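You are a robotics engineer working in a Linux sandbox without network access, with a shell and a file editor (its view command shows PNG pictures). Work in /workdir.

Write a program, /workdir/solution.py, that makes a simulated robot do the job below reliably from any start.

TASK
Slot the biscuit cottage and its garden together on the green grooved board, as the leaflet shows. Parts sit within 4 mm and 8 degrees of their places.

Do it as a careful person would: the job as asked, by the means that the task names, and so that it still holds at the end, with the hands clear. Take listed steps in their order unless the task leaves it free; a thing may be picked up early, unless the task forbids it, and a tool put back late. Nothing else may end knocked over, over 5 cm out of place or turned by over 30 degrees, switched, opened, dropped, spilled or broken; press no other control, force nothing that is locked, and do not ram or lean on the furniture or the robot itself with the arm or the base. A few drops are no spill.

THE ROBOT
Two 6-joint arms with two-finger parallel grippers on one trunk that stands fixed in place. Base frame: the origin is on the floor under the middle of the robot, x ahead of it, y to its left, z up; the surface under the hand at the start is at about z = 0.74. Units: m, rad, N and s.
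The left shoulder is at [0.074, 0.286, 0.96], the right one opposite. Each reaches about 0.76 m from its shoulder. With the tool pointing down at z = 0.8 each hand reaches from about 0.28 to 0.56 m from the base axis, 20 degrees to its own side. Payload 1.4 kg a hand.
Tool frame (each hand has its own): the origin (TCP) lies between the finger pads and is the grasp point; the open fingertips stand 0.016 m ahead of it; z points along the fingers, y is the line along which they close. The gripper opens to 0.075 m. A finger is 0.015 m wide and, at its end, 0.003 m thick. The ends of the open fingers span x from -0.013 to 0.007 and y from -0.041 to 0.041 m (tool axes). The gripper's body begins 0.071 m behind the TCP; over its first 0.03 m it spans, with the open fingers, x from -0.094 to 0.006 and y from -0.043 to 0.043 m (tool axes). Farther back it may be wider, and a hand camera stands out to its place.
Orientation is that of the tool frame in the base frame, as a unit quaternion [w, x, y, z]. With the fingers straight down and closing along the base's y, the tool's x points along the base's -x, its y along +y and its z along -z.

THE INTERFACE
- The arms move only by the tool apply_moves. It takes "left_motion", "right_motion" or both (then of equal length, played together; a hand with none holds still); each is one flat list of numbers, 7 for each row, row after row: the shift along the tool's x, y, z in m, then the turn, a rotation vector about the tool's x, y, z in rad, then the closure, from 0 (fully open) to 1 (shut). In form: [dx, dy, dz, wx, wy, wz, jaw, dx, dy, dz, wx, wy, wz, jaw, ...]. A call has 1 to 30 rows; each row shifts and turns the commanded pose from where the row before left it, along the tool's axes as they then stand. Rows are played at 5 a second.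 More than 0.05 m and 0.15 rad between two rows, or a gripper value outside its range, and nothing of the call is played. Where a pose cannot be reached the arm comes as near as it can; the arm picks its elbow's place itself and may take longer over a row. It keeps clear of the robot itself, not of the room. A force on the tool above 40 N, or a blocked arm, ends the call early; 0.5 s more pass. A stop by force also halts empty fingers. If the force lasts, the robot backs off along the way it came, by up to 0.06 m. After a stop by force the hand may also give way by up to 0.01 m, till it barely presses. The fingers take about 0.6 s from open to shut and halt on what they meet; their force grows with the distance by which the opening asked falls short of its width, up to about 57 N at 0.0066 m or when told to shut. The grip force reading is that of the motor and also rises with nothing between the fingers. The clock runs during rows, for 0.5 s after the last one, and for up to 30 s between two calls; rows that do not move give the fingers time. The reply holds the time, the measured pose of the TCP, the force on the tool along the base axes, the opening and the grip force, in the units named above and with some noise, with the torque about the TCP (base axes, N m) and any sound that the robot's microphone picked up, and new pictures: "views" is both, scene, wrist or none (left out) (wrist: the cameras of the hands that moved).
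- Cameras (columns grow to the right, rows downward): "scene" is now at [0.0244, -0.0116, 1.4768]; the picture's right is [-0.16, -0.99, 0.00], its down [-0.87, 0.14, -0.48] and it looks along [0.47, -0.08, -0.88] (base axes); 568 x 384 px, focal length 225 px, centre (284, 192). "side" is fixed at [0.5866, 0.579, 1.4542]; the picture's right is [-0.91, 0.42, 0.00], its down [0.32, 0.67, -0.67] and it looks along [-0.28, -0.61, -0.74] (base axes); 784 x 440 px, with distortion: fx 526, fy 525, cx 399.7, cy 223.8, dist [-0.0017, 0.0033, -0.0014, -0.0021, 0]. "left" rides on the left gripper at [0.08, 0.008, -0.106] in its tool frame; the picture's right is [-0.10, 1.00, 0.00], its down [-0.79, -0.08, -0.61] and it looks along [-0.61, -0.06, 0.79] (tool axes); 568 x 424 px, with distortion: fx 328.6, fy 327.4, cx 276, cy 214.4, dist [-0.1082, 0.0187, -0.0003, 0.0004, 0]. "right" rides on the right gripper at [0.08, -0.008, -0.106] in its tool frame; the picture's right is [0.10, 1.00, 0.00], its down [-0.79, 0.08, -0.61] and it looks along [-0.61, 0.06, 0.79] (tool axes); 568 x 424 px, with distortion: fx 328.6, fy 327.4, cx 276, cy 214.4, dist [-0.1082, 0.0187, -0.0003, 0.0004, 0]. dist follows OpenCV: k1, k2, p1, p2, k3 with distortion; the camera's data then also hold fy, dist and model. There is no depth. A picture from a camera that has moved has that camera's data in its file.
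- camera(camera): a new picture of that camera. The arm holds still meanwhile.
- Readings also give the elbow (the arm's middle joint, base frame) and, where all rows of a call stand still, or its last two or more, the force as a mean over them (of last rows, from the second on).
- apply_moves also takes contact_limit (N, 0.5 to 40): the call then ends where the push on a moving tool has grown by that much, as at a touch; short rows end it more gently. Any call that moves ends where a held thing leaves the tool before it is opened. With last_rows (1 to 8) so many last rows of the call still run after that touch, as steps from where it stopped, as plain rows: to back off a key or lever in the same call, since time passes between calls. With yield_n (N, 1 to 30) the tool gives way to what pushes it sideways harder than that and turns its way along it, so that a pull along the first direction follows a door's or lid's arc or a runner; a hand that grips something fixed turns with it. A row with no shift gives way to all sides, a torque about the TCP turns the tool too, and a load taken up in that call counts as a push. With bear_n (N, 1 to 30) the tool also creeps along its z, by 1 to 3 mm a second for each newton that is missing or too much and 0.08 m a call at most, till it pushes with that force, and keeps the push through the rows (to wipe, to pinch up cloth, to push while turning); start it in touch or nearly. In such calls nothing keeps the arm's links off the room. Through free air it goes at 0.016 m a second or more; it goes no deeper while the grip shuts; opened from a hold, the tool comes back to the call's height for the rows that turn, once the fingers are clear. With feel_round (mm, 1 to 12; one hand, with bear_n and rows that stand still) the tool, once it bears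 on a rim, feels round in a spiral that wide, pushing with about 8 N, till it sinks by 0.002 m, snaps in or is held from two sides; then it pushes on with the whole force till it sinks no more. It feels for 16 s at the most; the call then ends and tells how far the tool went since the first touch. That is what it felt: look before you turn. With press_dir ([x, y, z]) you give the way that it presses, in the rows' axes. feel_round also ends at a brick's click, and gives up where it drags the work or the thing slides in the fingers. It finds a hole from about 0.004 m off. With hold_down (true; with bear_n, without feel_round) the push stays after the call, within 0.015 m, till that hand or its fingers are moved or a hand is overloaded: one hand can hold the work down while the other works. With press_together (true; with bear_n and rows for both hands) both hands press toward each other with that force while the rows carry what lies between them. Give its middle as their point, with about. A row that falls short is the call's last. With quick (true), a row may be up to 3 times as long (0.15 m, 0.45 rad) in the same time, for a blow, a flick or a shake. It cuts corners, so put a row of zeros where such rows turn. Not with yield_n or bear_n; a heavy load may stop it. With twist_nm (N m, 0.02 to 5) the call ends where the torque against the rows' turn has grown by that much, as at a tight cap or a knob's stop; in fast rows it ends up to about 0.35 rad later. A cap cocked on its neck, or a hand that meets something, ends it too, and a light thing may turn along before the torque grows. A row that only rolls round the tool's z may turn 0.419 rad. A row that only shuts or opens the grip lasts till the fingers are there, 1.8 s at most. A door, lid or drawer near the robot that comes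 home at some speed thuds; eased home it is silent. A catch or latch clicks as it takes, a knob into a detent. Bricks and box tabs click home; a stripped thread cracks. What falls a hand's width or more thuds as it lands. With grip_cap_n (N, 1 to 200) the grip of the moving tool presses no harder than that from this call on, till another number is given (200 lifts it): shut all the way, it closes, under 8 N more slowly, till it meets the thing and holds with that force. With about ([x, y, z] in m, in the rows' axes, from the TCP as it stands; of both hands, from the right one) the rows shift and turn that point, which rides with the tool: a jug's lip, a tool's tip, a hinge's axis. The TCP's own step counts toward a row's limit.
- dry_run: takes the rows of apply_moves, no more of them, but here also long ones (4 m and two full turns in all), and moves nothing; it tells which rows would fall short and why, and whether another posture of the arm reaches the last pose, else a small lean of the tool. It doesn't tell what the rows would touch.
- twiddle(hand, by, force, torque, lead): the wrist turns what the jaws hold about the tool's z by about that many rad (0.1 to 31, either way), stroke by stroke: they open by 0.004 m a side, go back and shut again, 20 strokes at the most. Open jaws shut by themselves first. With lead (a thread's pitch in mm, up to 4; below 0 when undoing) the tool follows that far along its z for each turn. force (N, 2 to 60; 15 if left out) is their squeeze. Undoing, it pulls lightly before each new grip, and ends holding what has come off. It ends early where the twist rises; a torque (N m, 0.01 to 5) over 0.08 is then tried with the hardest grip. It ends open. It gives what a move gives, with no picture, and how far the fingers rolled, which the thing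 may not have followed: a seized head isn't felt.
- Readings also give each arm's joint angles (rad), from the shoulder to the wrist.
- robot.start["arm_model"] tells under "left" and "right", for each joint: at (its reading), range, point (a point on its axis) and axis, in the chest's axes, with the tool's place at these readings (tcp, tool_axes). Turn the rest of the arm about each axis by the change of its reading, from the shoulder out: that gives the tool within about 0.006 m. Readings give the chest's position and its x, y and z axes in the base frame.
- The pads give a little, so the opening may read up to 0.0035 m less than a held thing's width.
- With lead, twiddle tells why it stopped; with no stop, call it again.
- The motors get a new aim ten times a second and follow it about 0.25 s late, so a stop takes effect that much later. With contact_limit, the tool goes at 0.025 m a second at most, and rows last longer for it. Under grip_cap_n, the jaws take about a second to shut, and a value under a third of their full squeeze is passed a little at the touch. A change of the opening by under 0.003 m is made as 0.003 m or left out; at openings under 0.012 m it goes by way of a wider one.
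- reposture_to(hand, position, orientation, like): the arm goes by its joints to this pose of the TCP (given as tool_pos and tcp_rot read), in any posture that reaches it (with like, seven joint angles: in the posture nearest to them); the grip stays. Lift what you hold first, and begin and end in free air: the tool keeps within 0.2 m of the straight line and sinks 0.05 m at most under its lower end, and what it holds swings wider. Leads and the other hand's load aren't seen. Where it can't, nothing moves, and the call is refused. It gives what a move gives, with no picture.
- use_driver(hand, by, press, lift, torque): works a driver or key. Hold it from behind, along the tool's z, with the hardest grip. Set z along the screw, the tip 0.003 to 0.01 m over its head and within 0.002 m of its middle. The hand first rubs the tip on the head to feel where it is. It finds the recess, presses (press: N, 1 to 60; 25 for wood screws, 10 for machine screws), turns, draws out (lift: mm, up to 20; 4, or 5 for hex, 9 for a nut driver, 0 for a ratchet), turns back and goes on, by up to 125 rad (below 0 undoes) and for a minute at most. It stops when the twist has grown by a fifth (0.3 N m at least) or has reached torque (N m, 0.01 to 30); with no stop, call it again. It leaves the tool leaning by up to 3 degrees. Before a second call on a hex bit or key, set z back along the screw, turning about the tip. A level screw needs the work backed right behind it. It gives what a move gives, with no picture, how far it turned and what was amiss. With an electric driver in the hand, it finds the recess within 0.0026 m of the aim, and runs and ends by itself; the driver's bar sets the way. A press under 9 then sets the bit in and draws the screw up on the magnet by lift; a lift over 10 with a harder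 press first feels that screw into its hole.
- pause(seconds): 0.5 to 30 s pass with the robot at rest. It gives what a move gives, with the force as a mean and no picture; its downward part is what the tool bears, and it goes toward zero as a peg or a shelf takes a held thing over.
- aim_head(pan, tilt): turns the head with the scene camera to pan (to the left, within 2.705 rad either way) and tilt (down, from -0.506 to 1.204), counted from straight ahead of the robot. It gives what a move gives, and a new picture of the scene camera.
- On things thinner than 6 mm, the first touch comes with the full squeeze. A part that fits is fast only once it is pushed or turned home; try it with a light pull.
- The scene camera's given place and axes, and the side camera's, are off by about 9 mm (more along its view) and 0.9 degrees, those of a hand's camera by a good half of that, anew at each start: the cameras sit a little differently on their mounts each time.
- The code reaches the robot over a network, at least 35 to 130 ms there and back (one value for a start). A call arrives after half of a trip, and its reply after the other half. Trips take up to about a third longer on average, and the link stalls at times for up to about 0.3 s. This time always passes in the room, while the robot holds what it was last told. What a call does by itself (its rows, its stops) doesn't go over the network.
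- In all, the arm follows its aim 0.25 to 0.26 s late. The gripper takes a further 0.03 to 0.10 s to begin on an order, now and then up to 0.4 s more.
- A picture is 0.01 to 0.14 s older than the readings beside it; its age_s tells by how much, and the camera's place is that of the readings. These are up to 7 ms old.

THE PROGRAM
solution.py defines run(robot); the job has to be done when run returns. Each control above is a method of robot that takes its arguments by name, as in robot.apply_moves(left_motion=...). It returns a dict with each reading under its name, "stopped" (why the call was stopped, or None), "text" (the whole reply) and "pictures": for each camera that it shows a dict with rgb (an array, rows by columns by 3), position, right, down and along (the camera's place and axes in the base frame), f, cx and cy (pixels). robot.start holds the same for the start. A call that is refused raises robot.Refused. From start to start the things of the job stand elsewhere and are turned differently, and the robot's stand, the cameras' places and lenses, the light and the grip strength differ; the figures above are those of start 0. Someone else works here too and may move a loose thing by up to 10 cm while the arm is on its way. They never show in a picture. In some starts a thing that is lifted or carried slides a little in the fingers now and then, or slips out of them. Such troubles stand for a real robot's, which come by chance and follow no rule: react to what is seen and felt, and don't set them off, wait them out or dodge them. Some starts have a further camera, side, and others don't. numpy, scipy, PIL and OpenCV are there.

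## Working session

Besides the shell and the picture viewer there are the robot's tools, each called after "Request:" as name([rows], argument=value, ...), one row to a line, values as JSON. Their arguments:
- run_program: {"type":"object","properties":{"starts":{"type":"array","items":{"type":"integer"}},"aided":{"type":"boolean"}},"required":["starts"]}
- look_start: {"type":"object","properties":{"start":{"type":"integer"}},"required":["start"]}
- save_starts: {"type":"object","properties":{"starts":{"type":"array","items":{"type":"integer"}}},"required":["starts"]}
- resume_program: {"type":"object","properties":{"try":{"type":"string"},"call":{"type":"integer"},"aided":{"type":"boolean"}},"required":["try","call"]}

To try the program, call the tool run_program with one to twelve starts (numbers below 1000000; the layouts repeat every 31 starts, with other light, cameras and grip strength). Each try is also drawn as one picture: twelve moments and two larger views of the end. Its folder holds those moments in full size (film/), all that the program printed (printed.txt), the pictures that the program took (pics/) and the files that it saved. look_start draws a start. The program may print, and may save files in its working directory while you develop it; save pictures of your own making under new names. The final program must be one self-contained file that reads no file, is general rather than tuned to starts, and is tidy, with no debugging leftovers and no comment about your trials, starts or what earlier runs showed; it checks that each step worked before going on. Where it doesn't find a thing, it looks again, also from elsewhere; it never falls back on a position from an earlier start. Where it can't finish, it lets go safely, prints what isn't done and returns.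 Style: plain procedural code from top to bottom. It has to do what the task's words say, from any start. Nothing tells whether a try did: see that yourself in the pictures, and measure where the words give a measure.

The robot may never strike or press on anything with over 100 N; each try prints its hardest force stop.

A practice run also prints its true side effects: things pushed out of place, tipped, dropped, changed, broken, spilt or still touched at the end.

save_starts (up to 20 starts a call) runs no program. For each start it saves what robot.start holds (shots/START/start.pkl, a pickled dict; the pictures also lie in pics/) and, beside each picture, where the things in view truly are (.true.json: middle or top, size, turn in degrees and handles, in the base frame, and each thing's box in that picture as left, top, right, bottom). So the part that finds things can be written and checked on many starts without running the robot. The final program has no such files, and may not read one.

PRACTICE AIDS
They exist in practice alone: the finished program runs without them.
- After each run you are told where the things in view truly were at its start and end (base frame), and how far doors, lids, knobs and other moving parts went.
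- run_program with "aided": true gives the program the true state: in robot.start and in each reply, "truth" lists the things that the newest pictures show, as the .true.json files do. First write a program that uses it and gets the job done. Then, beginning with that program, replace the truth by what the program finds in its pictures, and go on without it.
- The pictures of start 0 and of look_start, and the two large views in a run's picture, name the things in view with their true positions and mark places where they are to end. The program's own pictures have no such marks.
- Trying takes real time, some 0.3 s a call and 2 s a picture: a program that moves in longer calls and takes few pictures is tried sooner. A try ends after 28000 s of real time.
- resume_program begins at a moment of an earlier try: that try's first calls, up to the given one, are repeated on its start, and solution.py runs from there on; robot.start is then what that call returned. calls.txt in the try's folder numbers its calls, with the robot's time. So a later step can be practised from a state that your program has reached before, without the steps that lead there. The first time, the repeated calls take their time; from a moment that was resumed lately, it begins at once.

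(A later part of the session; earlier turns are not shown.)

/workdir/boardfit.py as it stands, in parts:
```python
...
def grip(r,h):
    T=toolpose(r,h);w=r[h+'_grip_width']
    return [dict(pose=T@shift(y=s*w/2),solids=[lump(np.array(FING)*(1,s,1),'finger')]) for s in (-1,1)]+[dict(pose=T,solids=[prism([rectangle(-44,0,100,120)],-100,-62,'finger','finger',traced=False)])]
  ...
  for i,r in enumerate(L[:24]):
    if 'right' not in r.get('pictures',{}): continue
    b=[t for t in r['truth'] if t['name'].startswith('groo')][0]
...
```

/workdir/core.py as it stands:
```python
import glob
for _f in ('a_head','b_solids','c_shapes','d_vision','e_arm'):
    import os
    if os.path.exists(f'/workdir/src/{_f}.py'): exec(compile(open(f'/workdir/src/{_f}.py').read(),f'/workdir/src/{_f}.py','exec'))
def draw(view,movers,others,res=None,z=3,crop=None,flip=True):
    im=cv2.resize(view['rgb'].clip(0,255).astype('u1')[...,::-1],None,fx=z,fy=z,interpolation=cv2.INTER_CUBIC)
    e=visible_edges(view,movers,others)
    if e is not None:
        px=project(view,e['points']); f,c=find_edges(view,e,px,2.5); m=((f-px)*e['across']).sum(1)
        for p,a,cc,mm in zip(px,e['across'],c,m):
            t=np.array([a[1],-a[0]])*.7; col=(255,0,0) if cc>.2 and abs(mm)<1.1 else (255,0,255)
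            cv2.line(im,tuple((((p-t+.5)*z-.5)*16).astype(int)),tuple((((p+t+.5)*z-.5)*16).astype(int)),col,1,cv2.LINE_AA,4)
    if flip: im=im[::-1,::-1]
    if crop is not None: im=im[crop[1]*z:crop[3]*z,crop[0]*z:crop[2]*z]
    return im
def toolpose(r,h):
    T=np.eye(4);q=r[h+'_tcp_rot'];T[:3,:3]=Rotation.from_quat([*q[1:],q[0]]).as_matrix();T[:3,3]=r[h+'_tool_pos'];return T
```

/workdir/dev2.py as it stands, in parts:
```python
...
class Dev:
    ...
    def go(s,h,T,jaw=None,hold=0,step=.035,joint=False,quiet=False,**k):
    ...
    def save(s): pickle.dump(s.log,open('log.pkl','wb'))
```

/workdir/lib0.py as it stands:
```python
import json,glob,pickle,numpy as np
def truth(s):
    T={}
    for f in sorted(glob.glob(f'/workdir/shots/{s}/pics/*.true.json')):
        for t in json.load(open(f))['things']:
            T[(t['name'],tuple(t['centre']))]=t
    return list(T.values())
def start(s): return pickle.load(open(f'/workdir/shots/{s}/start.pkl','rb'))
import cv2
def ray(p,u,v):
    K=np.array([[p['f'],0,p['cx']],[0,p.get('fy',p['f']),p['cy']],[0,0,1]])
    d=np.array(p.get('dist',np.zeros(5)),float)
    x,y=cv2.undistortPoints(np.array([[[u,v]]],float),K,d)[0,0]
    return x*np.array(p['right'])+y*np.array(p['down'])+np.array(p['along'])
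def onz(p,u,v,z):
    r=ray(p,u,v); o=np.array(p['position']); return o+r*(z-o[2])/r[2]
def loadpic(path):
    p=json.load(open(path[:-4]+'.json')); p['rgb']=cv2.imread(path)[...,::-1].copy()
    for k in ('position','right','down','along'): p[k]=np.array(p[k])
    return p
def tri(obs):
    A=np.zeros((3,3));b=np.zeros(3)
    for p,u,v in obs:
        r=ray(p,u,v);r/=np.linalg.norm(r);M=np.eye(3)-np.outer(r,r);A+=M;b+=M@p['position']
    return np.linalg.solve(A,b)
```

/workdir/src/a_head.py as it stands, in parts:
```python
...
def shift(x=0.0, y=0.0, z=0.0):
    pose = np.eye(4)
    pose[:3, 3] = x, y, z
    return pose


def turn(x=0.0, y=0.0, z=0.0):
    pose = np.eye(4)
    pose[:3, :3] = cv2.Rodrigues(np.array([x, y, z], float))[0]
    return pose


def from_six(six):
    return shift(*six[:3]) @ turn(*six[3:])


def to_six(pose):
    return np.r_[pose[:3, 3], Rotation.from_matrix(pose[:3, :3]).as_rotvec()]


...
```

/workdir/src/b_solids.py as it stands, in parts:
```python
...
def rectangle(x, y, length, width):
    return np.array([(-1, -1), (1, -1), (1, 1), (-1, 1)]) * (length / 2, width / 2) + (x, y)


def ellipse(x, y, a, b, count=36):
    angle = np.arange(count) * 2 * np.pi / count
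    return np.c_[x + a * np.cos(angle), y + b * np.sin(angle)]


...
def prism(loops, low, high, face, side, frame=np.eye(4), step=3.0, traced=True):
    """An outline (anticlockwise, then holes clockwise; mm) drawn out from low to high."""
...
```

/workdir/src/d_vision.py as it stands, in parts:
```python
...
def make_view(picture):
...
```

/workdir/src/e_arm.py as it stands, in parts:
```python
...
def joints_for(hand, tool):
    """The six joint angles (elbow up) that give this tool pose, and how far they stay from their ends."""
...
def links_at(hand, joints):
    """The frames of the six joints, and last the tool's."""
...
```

```bash
cd /workdir
python3 - <<'E'
from lib0 import *
for names,ref in ((('wall','gable'),'wall'),(('cleft','point','frog','toad','fence','gate'),'frog')):
  A=[]
  for s in range(31):
    T=[t for t in truth(s) if t['name'].startswith(names)]
    a=np.radians(T[0]['yaw']);R=np.array([[np.cos(a),np.sin(a)],[-np.sin(a),np.cos(a)]])
    c=np.mean([t['centre'][:2] for t in T],0)
    L=[(t['name'],*(R@(t['centre'][:2]-c)*1000)) for t in T]
    L.sort(key=lambda l:(l[0],round(l[2]/40),l[1]));A.append([l[1:] for l in L])
  A=np.array(A)
  for l,m,sd in zip(L,A.mean(0),A.std(0)): print(l[0],m.round(2),sd.round(1))
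E
cat > src/c_shapes.py <<'E'
# ---------------------------------------------------------------- the kit (mm)

LAWN_TOP, RAIL_TOP = 5, 14
GROOVES = [(-81, 35.5, 14.7, 115.1), (-9, 35.5, 14.7, 115.1), (-132, -39.5, 14.7, 75.2), (132, -39.5, 14.7, 75.2),
           (-72, -91.5, 75.2, 14.7), (72, -91.5, 75.2, 14.7), (0, -91.5, 51.3, 14.7), (-85, -52.5, 29.2, 14.7),
           (62, -34.5, 51.3, 14.7), (84.3, 55.5, 79.6, 14.7)]
PATH = [(-54, -5.5), (-45.7, -43.6), (-14.2, -65.1), (-8.6, -95), (9.9, -93), (2.3, -54.6), (-30, -32.6), (-36.6, -1.7)]
BOARD = ([prism([rectangle(0, 0, 290, 215)], 0, LAWN_TOP, "lawn", "lawn", step=4)]
         + [prism([rectangle(*groove)], LAWN_TOP, RAIL_TOP, "rail", "lawn", step=4) for groove in GROOVES]
         + [prism([ellipse(65.4, -43.5, 42.2, 33.5, 60)], LAWN_TOP, LAWN_TOP + 0.05, "pond", "pond"),
            prism([PATH], LAWN_TOP, LAWN_TOP + 0.05, "path", "path")])


E
cat > dev3.py <<'E'
from dev2 import *
from boardfit import grip
class Cal(Dev):
    """dev: Kalman calibration against the board, for aided measuring runs"""
    def __init__(s,robot):
        Dev.__init__(s,robot)
        b=[t for t in robot.start['truth'] if t['name'].startswith('groo')][0]
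        s.x=np.r_[np.zeros(24),b['centre'][:2],b['yaw']*DEG]
        s.P=np.diag(np.r_[([.045]*6+[.003,.004,.006,.005,.005,.005])*2,.0004,.0004,.005]**2)
    def tool(s,h,T,x=None,j=0):
        x=s.x if x is None else x; o=12*HANDS.index(h)
        return links_at(h,joints_for(h,T)[0]+x[o:o+6]+j)[-1]
    def toread(s,h,T):
        o=12*HANDS.index(h); return links_at(h,joints_for(h,T)[0]-s.x[o:o+6])[-1]
    def cam(s,h,r,x=None,j=0):
        x=s.x if x is None else x; o=12*HANDS.index(h);T=toolpose(r,h)
        return s.tool(h,T,x,j)@inv(T)@make_view({**r['pictures'][h],'rgb':np.zeros((4,4,3))})['pose']@from_six(x[o+6:o+12])
    def board(s,x): return shift(x[24],x[25],.74)@turn(z=x[26])
    def look(s,h,r):
        v=make_view(r['pictures'][h]);C=s.cam(h,r);v['pose']=C;B=s.board(s.x)
        f=lambda x,j=0:to_six(inv(s.cam(h,r,x,j))@s.board(x)@inv(B)@C)
        H=np.stack([f(s.x+d)/1e-5 for d in np.eye(27)*1e-5],1);J=np.stack([f(s.x,d)/1e-5 for d in np.eye(6)*1e-5],1)
        S=H@s.P@H.T+J@J.T*.003**2+np.diag([.0003]*3+[.001]*3)**2
        G=[dict(g,pose=s.tool(h,toolpose(r,h))@inv(toolpose(r,h))@g['pose']) for g in grip(r,h)]
        F=fit(v,[dict(pose=B,solids=BOARD)],G,C,np.sqrt(np.diag(S))*1.5,slide=40,spans=(30,20,12,8,4,2.5,2))
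        if F['share']>.55:
            K=s.P@H.T@np.linalg.inv(S);s.x=s.x+K@F['six'];s.P=s.P-K@H@s.P
        print(h,round(F['share'],2),(F['six']*1e3).round(1))
    def to(s,h,T,n=0,**k):
        G=s.toread(h,T);v=k.pop('views','none');r=s.go(h,G,quiet=True,views='none' if n else v,**k)
        for i in range(n):
            e=G[:3,3]-toolpose(r,h)[:3,3]
            r=s.go(h,shift(*e)@s.cmd[h],quiet=True,views=v if i==n-1 else 'none')
        r['x']=s.x.copy()
        return r
    def calibrate(s,h,N=7):
        rng=np.random.default_rng(1);c=s.x[24:26];n=0
        while n<N:
            T=shift(c[0]+rng.uniform(-.1,.06),c[1]+rng.uniform(-.09,.09),rng.uniform(.87,.92))@turn(z=rng.uniform(-2.5,2.5))@turn(rng.uniform(-.3,.3),rng.uniform(-.4,.4))@DOWN
            cam=T@shift(.08,0,-.106); ax=T[:3,:3]@[-.45,0,.89]; hit=cam[:3,3]+ax*(.745-cam[2,3])/ax[2]
            if joints_for(h,T)[1]<.1 or np.linalg.norm(hit[:2]-c[:2])>.07: continue
            s.look(h,s.go(h,T,joint=True,hold=1,views='wrist',quiet=True,jaw=[0,.5,.25,.75][n%4])); n+=1
    def shot(s,h,tag):
        r=dict(s.robot.camera(camera=h)); r={**s.last,**r,'tag':tag,'hand':h,'x':s.x.copy()}; s.log.append(r); return r
E
cat > solution.py <<'E'
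import sys; sys.path.insert(0,'/workdir')
from dev3 import *
from lib0 import truth
def run(robot):
    sys.stdout=open('dev.txt','w',buffering=1)
    d=Cal(robot); go=d.go
    park={'left':shift(.25,.36,1.0)@DOWN,'right':shift(.25,-.33,1.0)@DOWN}
    for h in HANDS: go(h,park[h],joint=True)
    for h in HANDS:
        d.calibrate(h); go(h,park[h],joint=True)
    T=truth(28)
    for h,o,sg,names in (('left','right',1,[('wall',48,14),('gable',85,16)]),('right','left',-1,[('point',50,9),('cleft',45,14),('frog',38,12),('toad',35,10),('gate',32,11),('fence',24,12)])):
        d.to(o,shift(.33,-sg*.05,.92)@turn(z=sg*80*DEG)@turn(y=-68*DEG)@DOWN,joint=True,jaw=0)
        for n,z,off in names:
            t=min([t for t in T if t['name'].startswith(n)],key=lambda t:t['centre'][0])
            P=shift(*t['centre'][:2],.748)@turn(z=t['yaw']*DEG)
            if sg<0: P=P@turn(z=np.pi)
            G=P@shift(off*MM,0,z*MM)@DOWN
            up=shift(z=.93-G[2,3])@G
            d.to(h,up,joint=True,jaw=.65); d.to(h,shift(z=.025)@G,n=1); r=d.to(h,G,n=2,views='wrist'); r['tag']='pre '+n
            r=go(h,d.cmd[h],jaw=1,hold=6,grip_cap_n=25,views='wrist'); r['tag']='grip '+n; G2=d.tool(h,toolpose(r,h))
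            d.to(h,shift(z=.02)@G2,step=.005); d.to(h,shift(z=.97-G[2,3])@G)
            S=shift(.35,sg*.06,.86+z*MM/2)@DOWN
            d.to(h,shift(z=.06)@S,joint=True); r=d.to(h,S,views='wrist',hold=2); r['tag']='held '+n
            d.shot(o,'show '+n)
            d.to(h,shift(z=.06)@S); d.to(h,shift(z=.97-G[2,3])@G,joint=True)
            d.to(h,shift(z=.03)@G2,n=1); d.to(h,shift(z=.015)@G2,n=2,step=.005)
            r=go(h,d.toread(h,shift(z=.001)@G2),step=.004,contact_limit=12,views='wrist'); r['tag']='back '+n
            go(h,d.cmd[h],jaw=.65,hold=4); d.to(h,up)
        go(h,park[h],joint=True); go(o,park[o],joint=True)
    d.save()
E
```

```text
gable biscuit [2.000e-02 2.101e+01] [0.3 0.2]
gable biscuit [-0.07 63.04] [0.4 0.2]
wall biscuit [-3.000e-02 -6.305e+01] [0.4 0.2]
wall biscuit [  0.08 -21.  ] [0.3 0.2]
cleft tree biscuit [51.16 55.  ] [0.3 0.4]
fence biscuit [-40.99 -80.03] [0.4 0.3]
fence biscuit [ 51.1  -79.98] [0.4 0.4]
fence biscuit [-41.02 -35.05] [0.3 0.3]
fence biscuit [ 51.1  -34.96] [0.3 0.4]
frog biscuit [-40.86  54.96] [0.3 0.3]
gate biscuit [-40.85  10.01] [0.3 0.3]
pointed tree biscuit [-40.78 100.03] [0.5 0.3]
toadstool biscuit [51.15 10.01] [0.2 0.4]
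```

Request:
run_program(starts=[28], aided=true)

```text
start 28: the program ran to its end; ended at 317 s after 200 calls; force stops 0; side effects: none; picture: runs/008_start28/film.png
truly, at the start (base frame, m): grooved board middle [0.339, -0.108, 0.747], turned -94.0 degrees; wall biscuit middle [0.425, 0.177, 0.778], turned -86.0 degrees; wall biscuit middle [0.383, 0.174, 0.778], turned -86.0 degrees; gable biscuit middle [0.508, 0.183, 0.807], turned -86.0 degrees; gable biscuit middle [0.467, 0.18, 0.807], turned -86.0 degrees; cleft tree biscuit middle [0.463, -0.428, 0.784], turned -87.0 degrees; pointed tree biscuit middle [0.504, -0.333, 0.793], turned -87.0 degrees; frog biscuit middle [0.459, -0.336, 0.775], turned -87.0 degrees; toadstool biscuit middle [0.418, -0.43, 0.772], turned -87.0 degrees; fence biscuit middle [0.373, -0.432, 0.767], turned -87.0 degrees; fence biscuit middle [0.369, -0.34, 0.767], turned -87.0 degrees; fence biscuit middle [0.328, -0.434, 0.767], turned -87.0 degrees; fence biscuit middle [0.324, -0.342, 0.767], turned -87.0 degrees; gate biscuit middle [0.414, -0.338, 0.771], turned -87.0 degrees; roof biscuit middle [0.312, 0.141, 0.744], turned -92.0 degrees; roof biscuit middle [0.213, 0.148, 0.744], turned -88.0 degrees
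truly, at the end (base frame, m): grooved board middle [0.339, -0.108, 0.747], turned -94.0 degrees; wall biscuit middle [0.43, 0.178, 0.778], turned -87.0 degrees; wall biscuit middle [0.387, 0.176, 0.778], turned -87.0 degrees; gable biscuit middle [0.514, 0.182, 0.807], turned -87.0 degrees; gable biscuit middle [0.471, 0.18, 0.807], turned -87.0 degrees; cleft tree biscuit middle [0.461, -0.428, 0.784], turned -87.0 degrees; pointed tree biscuit middle [0.503, -0.336, 0.793], turned -88.0 degrees; frog biscuit middle [0.458, -0.337, 0.775], turned -88.0 degrees; toadstool biscuit middle [0.417, -0.43, 0.772], turned -87.0 degrees; fence biscuit middle [0.372, -0.432, 0.767], turned -88.0 degrees; fence biscuit middle [0.368, -0.342, 0.767], turned -88.0 degrees; fence biscuit middle [0.327, -0.435, 0.767], turned -88.0 degrees; fence biscuit middle [0.324, -0.343, 0.767], turned -88.0 degrees; gate biscuit middle [0.413, -0.339, 0.771], turned -87.0 degrees; roof biscuit middle [0.312, 0.141, 0.744], turned -92.0 degrees; roof biscuit middle [0.213, 0.148, 0.744], turned -88.0 degrees
```

```bash
cd /workdir && ls && ls src runs runs/008_start28 && wc -l src/*.py *.py
```

```text
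__pycache__
armcal.pkl
armcal.py
armcal2.py
boardba.py
boardfit.py
core.py
dev2.py
dev3.py
devlib.py
fing0.py
kin.py
kinfit.py
lib0.py
pics
reach0.py
rect0.py
runs
shots
solution.py
src
start0
v
runs:
002_start1
004_start3
005_start3
006_start5
007_start15
007_start22
007_start5
008_start28

runs/008_start28:
calls.txt
dev.txt
film
film.png
log.pkl
pics
printed.txt
solution.py

src:
a_head.py
b_solids.py
c_shapes.py
d_vision.py
e_arm.py
   49 src/a_head.py
  132 src/b_solids.py
   13 src/c_shapes.py
  158 src/d_vision.py
   41 src/e_arm.py
   19 armcal.py
   25 armcal2.py
   35 boardba.py
   26 boardfit.py
   17 core.py
   31 dev2.py
   44 dev3.py
   26 devlib.py
   24 fing0.py
   19 kin.py
   29 kinfit.py
   25 lib0.py
   32 reach0.py
   18 rect0.py
   31 solution.py
  794 total
```

```bash
cd /workdir && cat src/a_head.py src/b_solids.py src/c_shapes.py
```

```text
"""Slots the biscuit cottage and its garden together on the grooved board."""
import cv2
import numpy as np
from scipy.spatial import ConvexHull
from scipy.spatial.transform import Rotation

MM = 0.001
DEG = np.pi / 180
TABLE_Z = 0.74
HANDS = ("left", "right")


# ---------------------------------------------------------------- poses (4 x 4)

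def shift(x=0.0, y=0.0, z=0.0):
    pose = np.eye(4)
    pose[:3, 3] = x, y, z
    return pose


def turn(x=0.0, y=0.0, z=0.0):
    pose = np.eye(4)
    pose[:3, :3] = cv2.Rodrigues(np.array([x, y, z], float))[0]
    return pose


def from_six(six):
    return shift(*six[:3]) @ turn(*six[3:])


def to_six(pose):
    return np.r_[pose[:3, 3], Rotation.from_matrix(pose[:3, :3]).as_rotvec()]


def inv(pose):
    back = np.eye(4)
    back[:3, :3] = pose[:3, :3].T
    back[:3, 3] = -pose[:3, :3].T @ pose[:3, 3]
    return back


def carry(pose, points):
    return points @ pose[:3, :3].T + pose[:3, 3]


def unit(vectors):
    return vectors / np.maximum(np.linalg.norm(vectors, axis=-1, keepdims=True), 1e-12)


# ---------------------------------------------------------------- solids

PAINTS = {
    "mat": (215, 210, 200), "rack": (205, 204, 200), "lawn": (140, 185, 115),
    "rail": (165, 215, 135), "pond": (65, 175, 170), "path": (230, 212, 175),
    "biscuit": (170, 105, 55), "leaf": (115, 160, 60), "fir": (45, 105, 60),
    "red": (190, 45, 45), "yellow": (205, 175, 55), "pink": (228, 140, 155),
    "finger": (55, 55, 55),
}
PAINT = {name: i for i, name in enumerate(PAINTS)}
RGB = np.array(list(PAINTS.values()), float)
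UPRIGHT = turn(x=90 * DEG)


def rectangle(x, y, length, width):
    return np.array([(-1, -1), (1, -1), (1, 1), (-1, 1)]) * (length / 2, width / 2) + (x, y)


def ellipse(x, y, a, b, count=36):
    angle = np.arange(count) * 2 * np.pi / count
    return np.c_[x + a * np.cos(angle), y + b * np.sin(angle)]


def mirrored(half):
    """The whole outline from its right half, listed from the foot to the top."""
    half = np.array(half, float)
    return np.r_[half, half[half[:, 0] > 0][::-1] * (-1, 1)]


def spaced(a, b, step):
    count = max(1, round(np.linalg.norm(b - a) / step))
    return a + (b - a) * ((np.arange(count)[:, None] + 0.5) / count)


def prism(loops, low, high, face, side, frame=np.eye(4), step=3.0, traced=True):
    """An outline (anticlockwise, then holes clockwise; mm) drawn out from low to high."""
    loops = [np.array(loop, float) * MM for loop in loops]
    low, high = low * MM, high * MM
    a = np.concatenate(loops)
    b = np.concatenate([np.roll(loop, -1, 0) for loop in loops])
    way = unit(b - a)
    before = unit(a - np.concatenate([np.roll(loop, 1, 0) for loop in loops]))
    lines = []
    for i in range(len(a) if traced else 0):
        lines.append((np.r_[a[i], high], np.r_[b[i], high]))
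        if high - low > MM:
            lines.append((np.r_[a[i], low], np.r_[b[i], low]))
            if way[i] @ before[i] < 0.85:
                lines.append((np.r_[a[i], low], np.r_[a[i], high]))
    runs = [spaced(p, q, step * MM) for p, q in lines]
    tangents = [np.tile(unit(q - p), (len(run), 1)) for run, (p, q) in zip(runs, lines)]
    none = [np.zeros((0, 3))]
    return {"frame": frame, "a": a, "b": b, "out": np.c_[way[:, 1], -way[:, 0]],
            "box": np.array([np.r_[a.min(0), low], np.r_[a.max(0), high]]),
            "face": PAINT[face], "side": PAINT[side],
            "points": carry(frame, np.concatenate(runs + none)),
            "tangents": np.concatenate(tangents + none) @ frame[:3, :3].T}


def lump(corners, paint):
    """The convex body round these corners (mm)."""
    corners = np.array(corners, float) * MM
    planes = np.unique(ConvexHull(corners).equations.round(7), axis=0)
    return {"frame": np.eye(4), "planes": planes, "face": PAINT[paint],
            "box": np.array([corners.min(0), corners.max(0)]),
            "points": np.zeros((0, 3)), "tangents": np.zeros((0, 3))}


def within_outline(solid, uv):
    a, b = solid["a"], solid["b"]
    u, v = uv[:, :1], uv[:, 1:2]
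    slope = (b[:, 0] - a[:, 0]) / (b[:, 1] - a[:, 1] + 1e-15)
    crossed = ((a[:, 1] > v) != (b[:, 1] > v)) & (u < a[:, 0] + (v - a[:, 1]) * slope)
    return crossed.sum(1) % 2 == 1


def hit_prism(solid, eye, rays):
    a, b, out = solid["a"], solid["b"], solid["out"]
    low, high = solid["box"][:, 2]
    front = ((eye[:2] - a) * out).sum(1)
    rate = rays[:, :2] @ out.T
    far = -front / np.minimum(rate, -1e-12)
    along = ((eye[:2] - a) * (b - a)).sum(1) + far * (rays[:, :2] @ (b - a).T)
    level = eye[2] + far * rays[:, 2:]
    met = (front > 0) & (along >= 0) & (along <= ((b - a) ** 2).sum(1)) & (level >= low) & (level <= high)
    far = np.where(met & (rate < 0), far, np.inf)
    normal = np.c_[out[far.argmin(1)], np.zeros(len(rays))]
    far = far.min(1)
    paint = np.full(len(rays), solid["side"])
    if not low <= eye[2] <= high:
        cap = (np.clip(eye[2], low, high) - eye[2]) / rays[:, 2]
        met = (cap > 0) & within_outline(solid, eye[:2] + cap[:, None] * rays[:, :2])
        far[met], paint[met], normal[met] = cap[met], solid["face"], (0, 0, np.sign(eye[2] - high))
    return far, paint, normal


def hit_lump(solid, eye, rays):
    planes = solid["planes"]
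    rate = rays @ planes[:, :3].T + 1e-15
    far = -(planes[:, :3] @ eye + planes[:, 3]) / rate
    enter = np.where(rate < 0, far, -np.inf)
    leave = np.where(rate > 0, far, np.inf).min(1)
    far = np.where((enter.max(1) < leave) & (leave > 0), enter.max(1), np.inf)
    return far, np.full(len(rays), solid["face"]), planes[enter.argmax(1), :3]


def cast(bodies, eye, rays):
    """Distance, paint, surface normal and body number of what each ray meets first."""
    far = np.where(rays[:, 2] < 0, (TABLE_Z - 0.01 - eye[2]) / np.minimum(rays[:, 2], -1e-9), 9.0)
    paint = np.full(len(rays), PAINT["mat"])
    normal = np.tile((0.0, 0.0, 1.0), (len(rays), 1))
    owner = np.full(len(rays), -1)
    for number, body in enumerate(bodies):
        for solid in body["solids"]:
            frame = body["pose"] @ solid["frame"]
            start = carry(inv(frame), eye)
            to_middle = frame[:3, :3] @ (solid["box"].mean(0) - start)
            radius = np.linalg.norm(solid["box"][1] - solid["box"][0]) / 2
            near = np.flatnonzero(to_middle @ to_middle - (rays @ to_middle) ** 2 < radius ** 2)
            local = rays[near] @ frame[:3, :3] + 1e-15
            slabs = (solid["box"][:, None] + [[[-1e-6]], [[1e-6]]] - start) / local
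            inside = slabs.min(0).max(1) < slabs.max(0).min(1)
            if inside.any():
                near = near[inside]
                t, p, n = (hit_lump if "planes" in solid else hit_prism)(solid, start, local[inside])
                first = t < far[near]
                near = near[first]
                far[near], paint[near], owner[near] = t[first], p[first], number
                normal[near] = n[first] @ frame[:3, :3].T
    return far, paint, normal, owner


# ---------------------------------------------------------------- the kit (mm)

LAWN_TOP, RAIL_TOP = 5, 14
GROOVES = [(-81, 35.5, 14.7, 115.1), (-9, 35.5, 14.7, 115.1), (-132, -39.5, 14.7, 75.2), (132, -39.5, 14.7, 75.2),
           (-72, -91.5, 75.2, 14.7), (72, -91.5, 75.2, 14.7), (0, -91.5, 51.3, 14.7), (-85, -52.5, 29.2, 14.7),
           (62, -34.5, 51.3, 14.7), (84.3, 55.5, 79.6, 14.7)]
PATH = [(-54, -5.5), (-45.7, -43.6), (-14.2, -65.1), (-8.6, -95), (9.9, -93), (2.3, -54.6), (-30, -32.6), (-36.6, -1.7)]
BOARD = ([prism([rectangle(0, 0, 290, 215)], 0, LAWN_TOP, "lawn", "lawn", step=4)]
         + [prism([rectangle(*groove)], LAWN_TOP, RAIL_TOP, "rail", "lawn", step=4) for groove in GROOVES]
         + [prism([ellipse(65.4, -43.5, 42.2, 33.5, 60)], LAWN_TOP, LAWN_TOP + 0.05, "pond", "pond"),
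            prism([PATH], LAWN_TOP, LAWN_TOP + 0.05, "path", "path")])
```

```bash
cd /workdir && cat src/d_vision.py src/e_arm.py core.py
```

```text
# ---------------------------------------------------------------- fitting shapes to pictures

LOG_AXES = np.array([[1 / 3, 1, 0.5], [1 / 3, -1, 0.5], [1 / 3, 0, -1]])


def tones(rgb):
    """Log brightness and two log colour ratios; a colour cast only adds to them."""
    return np.log(np.asarray(rgb, np.float32) + 8) @ LOG_AXES.astype(np.float32)


def make_view(picture):
    pose = np.eye(4)
    axes = np.c_[picture["right"], picture["down"], picture["along"]]
    pose[:3, :3], pose[:3, 3] = Rotation.from_matrix(axes).as_matrix(), picture["position"]
    rgb = cv2.GaussianBlur(picture["rgb"].astype(np.float32), (0, 0), 0.6)
    return {"pose": pose, "rgb": rgb, "tones": tones(rgb),
            "focal": np.array([picture["f"], picture.get("fy", picture["f"])]),
            "centre": np.array([picture["cx"], picture["cy"]]) - 0.5,
            "dist": np.array(picture.get("dist", np.zeros(5)), float)}


def project(view, points):
    """Pixels of these points; those behind the camera or far aside land outside the picture."""
    local = carry(inv(view["pose"]), points)
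    x, y = np.clip(local[:, :2] / np.maximum(local[:, 2:], 1e-6), -2, 2).T
    k1, k2, p1, p2, k3 = view["dist"]
    r2 = x * x + y * y
    gain = 1 + r2 * (k1 + r2 * (k2 + r2 * k3))
    bent = np.c_[x * gain + 2 * p1 * x * y + p2 * (r2 + 2 * x * x),
                 y * gain + 2 * p2 * x * y + p1 * (r2 + 2 * y * y)]
    return np.where(local[:, 2:] > 0.01, bent * view["focal"] + view["centre"], -1e4)


def rays_through(view, pixels):
    flat = (np.asarray(pixels, float) - view["centre"]) / view["focal"]
    flat = cv2.undistortPoints(flat.reshape(-1, 1, 2), np.eye(3), view["dist"])[:, 0]
    return unit(np.c_[flat, np.ones(len(flat))]) @ view["pose"][:3, :3].T


def in_picture(view, pixels, border):
    size = view["rgb"].shape[1::-1]
    return ((pixels > border) & (pixels < np.array(size) - 1 - border)).all(-1)


def sample(image, pixels):
    pixels = pixels.astype(np.float32)
    return cv2.remap(image, pixels[..., 0], pixels[..., 1], cv2.INTER_LINEAR, borderMode=cv2.BORDER_REPLICATE)


def visible_edges(view, movers, others, coarse=False):
    """Points on the movers' edges that the camera can see, with the change of tone across each."""
    solids = [(body["pose"], solid) for body in movers for solid in body["solids"]]
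    points = np.concatenate([carry(pose, solid["points"]) for pose, solid in solids])
    tangents = np.concatenate([solid["tangents"] @ pose[:3, :3].T for pose, solid in solids])
    eye, bodies = view["pose"][:3, 3], movers + others
    index = np.flatnonzero(in_picture(view, project(view, points), 3))
    reach = np.linalg.norm(points[index] - eye, axis=1)
    index = index[cast(bodies, eye, unit(points[index] - eye))[0] > reach - 0.3 * MM]
    if len(index) == 0:
        return None
    points, tangents = points[index], tangents[index]
    pixels = project(view, points)
    run = project(view, points + tangents * MM) - pixels
    across = unit(run)[:, ::-1] * (1, -1)
    _, paint, normal, _ = cast(bodies, eye, rays_through(view, np.r_[pixels - 1.3 * across, pixels + 1.3 * across]))
    shade = 0.62 + 0.38 * normal[:, 2:]
    before, after = np.split(tones(RGB[paint] * np.maximum(shade, 0.45)), 2)
    step = after - before
    slant = np.linalg.norm(np.cross(tangents, unit(points - eye)), axis=1)
    contrast = np.linalg.norm(step[:, 1:], axis=1) - 0.08 if coarse else np.linalg.norm(step, axis=1)
    keep = (contrast > 0.12) & (slant > 0.12)
    return {"index": index[keep], "points": points[keep], "across": across[keep], "step": step[keep],
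            "weight": np.clip(np.linalg.norm(run[keep], axis=1) / 1.5, 0.15, 1)}


def edge_response(view, edges, pixels, coarse):
    """How well the picture shows each edge (first axis) at these pixels: about 1 for a clean match.

    A coarse search goes mostly by colour, which shadows and parallel creases do not imitate."""
    scale = np.array([0.15 if coarse else 0.67, 1, 1], np.float32)
    across = edges["across"][:, None] * (2.0 if coarse else 1.3)
    seen = (sample(view["tones"], pixels + across) - sample(view["tones"], pixels - across)) * scale
    step = edges["step"] * scale
    match = (seen * step[:, None]).sum(2) / np.maximum((step * step).sum(1), 0.03)[:, None]
    alike = (unit(seen) * unit(step)[:, None]).sum(2)
    return np.maximum(match, 0) * np.maximum(alike, 0) ** (4 if coarse else 2)


def best_slide(view, edges, span):
    """The shift in the picture (pixels) under which most edges match."""
    edges = {key: value[::len(value) // 500 + 1] for key, value in edges.items()}
    line = np.arange(-span, span + 0.1, 1.5)
    slides = np.stack(np.meshgrid(line, line), -1).reshape(-1, 2)
    match = np.minimum(edge_response(view, edges, project(view, edges["points"])[:, None] + slides, True), 0.6)
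    score = (edges["weight"] @ match).reshape(len(line), -1)
    score = cv2.GaussianBlur(score, (0, 0), 0.8).ravel() * (1 - 0.15 * (slides ** 2).sum(1) / span ** 2)
    return slides[score.argmax()]


def find_edges(view, edges, pixels, span):
    """The pixel of each edge in the picture, sought across it, and how clearly it shows."""
    offsets = np.arange(-span - 0.5, span + 0.6, 0.5)
    across = edges["across"][:, None]
    line = pixels[:, None] + offsets[:, None] * across
    match = edge_response(view, edges, line, span > 5) * in_picture(view, line, 2)
    peak = (match >= np.roll(match, 1, 1)) & (match >= np.roll(match, -1, 1))
    peak[:, [0, -1]] = False
    merit = peak * np.sqrt(np.minimum(match, 1.0)) * np.exp(-0.5 * (offsets / span) ** 2)
    rows, best = np.arange(len(line)), merit.argmax(1)
    clear = np.clip((match[rows, best] * peak[rows, best] - 0.12) / 0.35, 0, 1)
    near = np.arange(-1.5, 1.6, 0.25)
    line = line[rows, best][:, None] + near[:, None] * across
    slope = sample(view["rgb"], line + 0.6 * across) - sample(view["rgb"], line - 0.6 * across)
    slope = np.maximum((slope * unit(slope[:, 4:9].sum(1))[:, None]).sum(2), 0)
    top = np.maximum(slope - 0.7 * slope.max(1, keepdims=True), 0) + 1e-9
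    return (line * top[..., None]).sum(1) / top.sum(1)[:, None], clear


def pixel_rates(view, points, across, frame):
    """How far each edge point moves across its edge (pixels) as its body moves in this frame."""
    pixels = project(view, points)
    pull = np.stack([((project(view, points + d) - pixels) * across).sum(1) for d in np.eye(3) * 1e-5], 1) / 1e-5
    return np.c_[pull, np.cross(points - frame[:3, 3], pull)] @ np.kron(np.eye(2), frame[:3, :3])


def fit(view, movers, others, frame, sigma, slide=0, spans=(8, 4, 2.5, 2)):
    """The rigid motion that brings the movers onto the picture.

    sigma is how far they are expected to be off along and about the axes of frame. Returns the
    motion, the share of the edges that then match, and the uncertainty that is left."""
    stiffness = np.diag(1 / np.square(sigma))
    six, share, left, found = np.zeros(6), 0.0, np.array(sigma), None
    for number, span in enumerate(([None] if slide else []) + list(spans)):
        motion = frame @ from_six(six) @ inv(frame)
        edges = visible_edges(view, [dict(body, pose=motion @ body["pose"]) for body in movers], others,
                              coarse=span is None or span > 5)
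        if edges is None or len(edges["points"]) < 6:
            return {"motion": np.eye(4), "share": 0.0, "count": 0, "sigma": np.array(sigma), "six": np.zeros(6)}
        pixels = project(view, edges["points"])
        if span is None:
            found, clear, spread = pixels + best_slide(view, edges, slide), np.full(len(pixels), 0.1), 50
        else:
            (found, clear), spread = find_edges(view, edges, pixels, span), span / 2
        home = carry(inv(motion), edges["points"])
        for _ in range(5):
            moved = frame @ from_six(six)
            points = carry(moved @ inv(frame), home)
            miss = ((found - project(view, points)) * edges["across"]).sum(1)
            rates = pixel_rates(view, points, edges["across"], moved)
            weight = edges["weight"] * clear / (1 + (miss / spread) ** 2) ** 2
            normal = rates.T @ (rates * weight[:, None]) + stiffness
            six = six + np.linalg.solve(normal, rates.T @ (weight * miss) - stiffness @ six)
        share = edges["weight"] @ ((np.abs(miss) < 1.1) * (clear > 0.2)) / edges["weight"].sum()
        left = np.sqrt(np.diag(np.linalg.inv(normal)))
    return {"motion": frame @ from_six(six) @ inv(frame), "share": share, "count": len(miss), "sigma": left,
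            "six": six, "dev": (edges, found, miss, weight)}


# ---------------------------------------------------------------- the arms' geometry

SHOULDER = {"left": np.array([0.06, 0.3, 0.96]), "right": np.array([0.06, -0.3, 0.96])}
UPPER, FORE, KINK, WRIST, HAND, CRANK, OUTSET = 0.264, 0.2522, 0.2402, 0.074, 0.1663, 0.044, 0.02
JOINT_LOW = np.array([-2.5, -1.536, KINK, -1.536, -1.536, -2.059])
JOINT_HIGH = np.array([2.5, 2.059, 3.054, 1.536, 1.536, 2.059])
DOWN = turn(y=np.pi)


def joints_for(hand, tool):
    """The six joint angles (elbow up) that give this tool pose, and how far they stay from their ends."""
    x_axis, z_axis = tool[:3, 0], tool[:3, 2]
    wrist = tool[:3, 3] - CRANK * x_axis - HAND * z_axis - SHOULDER[hand]
    pan = np.arctan2(wrist[1], wrist[0])
    outward, aside = np.array([np.cos(pan), np.sin(pan), 0]), np.array([-np.sin(pan), np.cos(pan), 0])
    pitch = np.arctan2(-z_axis[2], z_axis @ outward)
    out = np.hypot(wrist[0], wrist[1]) - OUTSET - WRIST * np.cos(pitch)
    up = wrist[2] + WRIST * np.sin(pitch)
    span = np.hypot(out, up)
    lift = np.pi / 2 - np.arctan2(up, out) - np.arccos(min((UPPER ** 2 + span ** 2 - FORE ** 2) / (2 * UPPER * span), 1))
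    elbow = KINK + np.arccos(np.clip((span ** 2 - UPPER ** 2 - FORE ** 2) / (2 * UPPER * FORE), -1, 1))
    x_unrolled = -np.sin(pitch) * outward - (0, 0, np.cos(pitch))
    roll = np.arctan2(np.cross(x_unrolled, x_axis) @ z_axis, x_unrolled @ x_axis)
    joints = np.array([pan, lift, elbow, pitch - lift - elbow + np.pi / 2, np.arcsin(np.clip(z_axis @ aside, -1, 1)), roll])
    return joints, min((joints - JOINT_LOW).min(), (JOINT_HIGH - joints).min(), 6 * (UPPER + FORE - span))


def links_at(hand, joints):
    """The frames of the six joints, and last the tool's."""
    pan, lift, elbow, pitch, yaw, roll = joints
    frames = [shift(*SHOULDER[hand]) @ turn(z=pan)]
    for step in (shift(x=OUTSET) @ turn(y=lift),
                 shift(z=UPPER) @ turn(y=elbow - np.pi / 2),
                 shift(x=FORE * np.cos(KINK), z=FORE * np.sin(KINK)) @ turn(y=pitch),
                 shift(x=WRIST) @ turn(z=yaw),
                 turn(y=np.pi / 2) @ turn(z=roll),
                 shift(x=CRANK, z=HAND)):
        frames.append(frames[-1] @ step)
    return frames


import glob
for _f in ('a_head','b_solids','c_shapes','d_vision','e_arm'):
    import os
    if os.path.exists(f'/workdir/src/{_f}.py'): exec(compile(open(f'/workdir/src/{_f}.py').read(),f'/workdir/src/{_f}.py','exec'))
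def draw(view,movers,others,res=None,z=3,crop=None,flip=True):
    im=cv2.resize(view['rgb'].clip(0,255).astype('u1')[...,::-1],None,fx=z,fy=z,interpolation=cv2.INTER_CUBIC)
    e=visible_edges(view,movers,others)
    if e is not None:
        px=project(view,e['points']); f,c=find_edges(view,e,px,2.5); m=((f-px)*e['across']).sum(1)
        for p,a,cc,mm in zip(px,e['across'],c,m):
            t=np.array([a[1],-a[0]])*.7; col=(255,0,0) if cc>.2 and abs(mm)<1.1 else (255,0,255)
            cv2.line(im,tuple((((p-t+.5)*z-.5)*16).astype(int)),tuple((((p+t+.5)*z-.5)*16).astype(int)),col,1,cv2.LINE_AA,4)
    if flip: im=im[::-1,::-1]
    if crop is not None: im=im[crop[1]*z:crop[3]*z,crop[0]*z:crop[2]*z]
    return im
def toolpose(r,h):
    T=np.eye(4);q=r[h+'_tcp_rot'];T[:3,:3]=Rotation.from_quat([*q[1:],q[0]]).as_matrix();T[:3,3]=r[h+'_tool_pos'];return T
```

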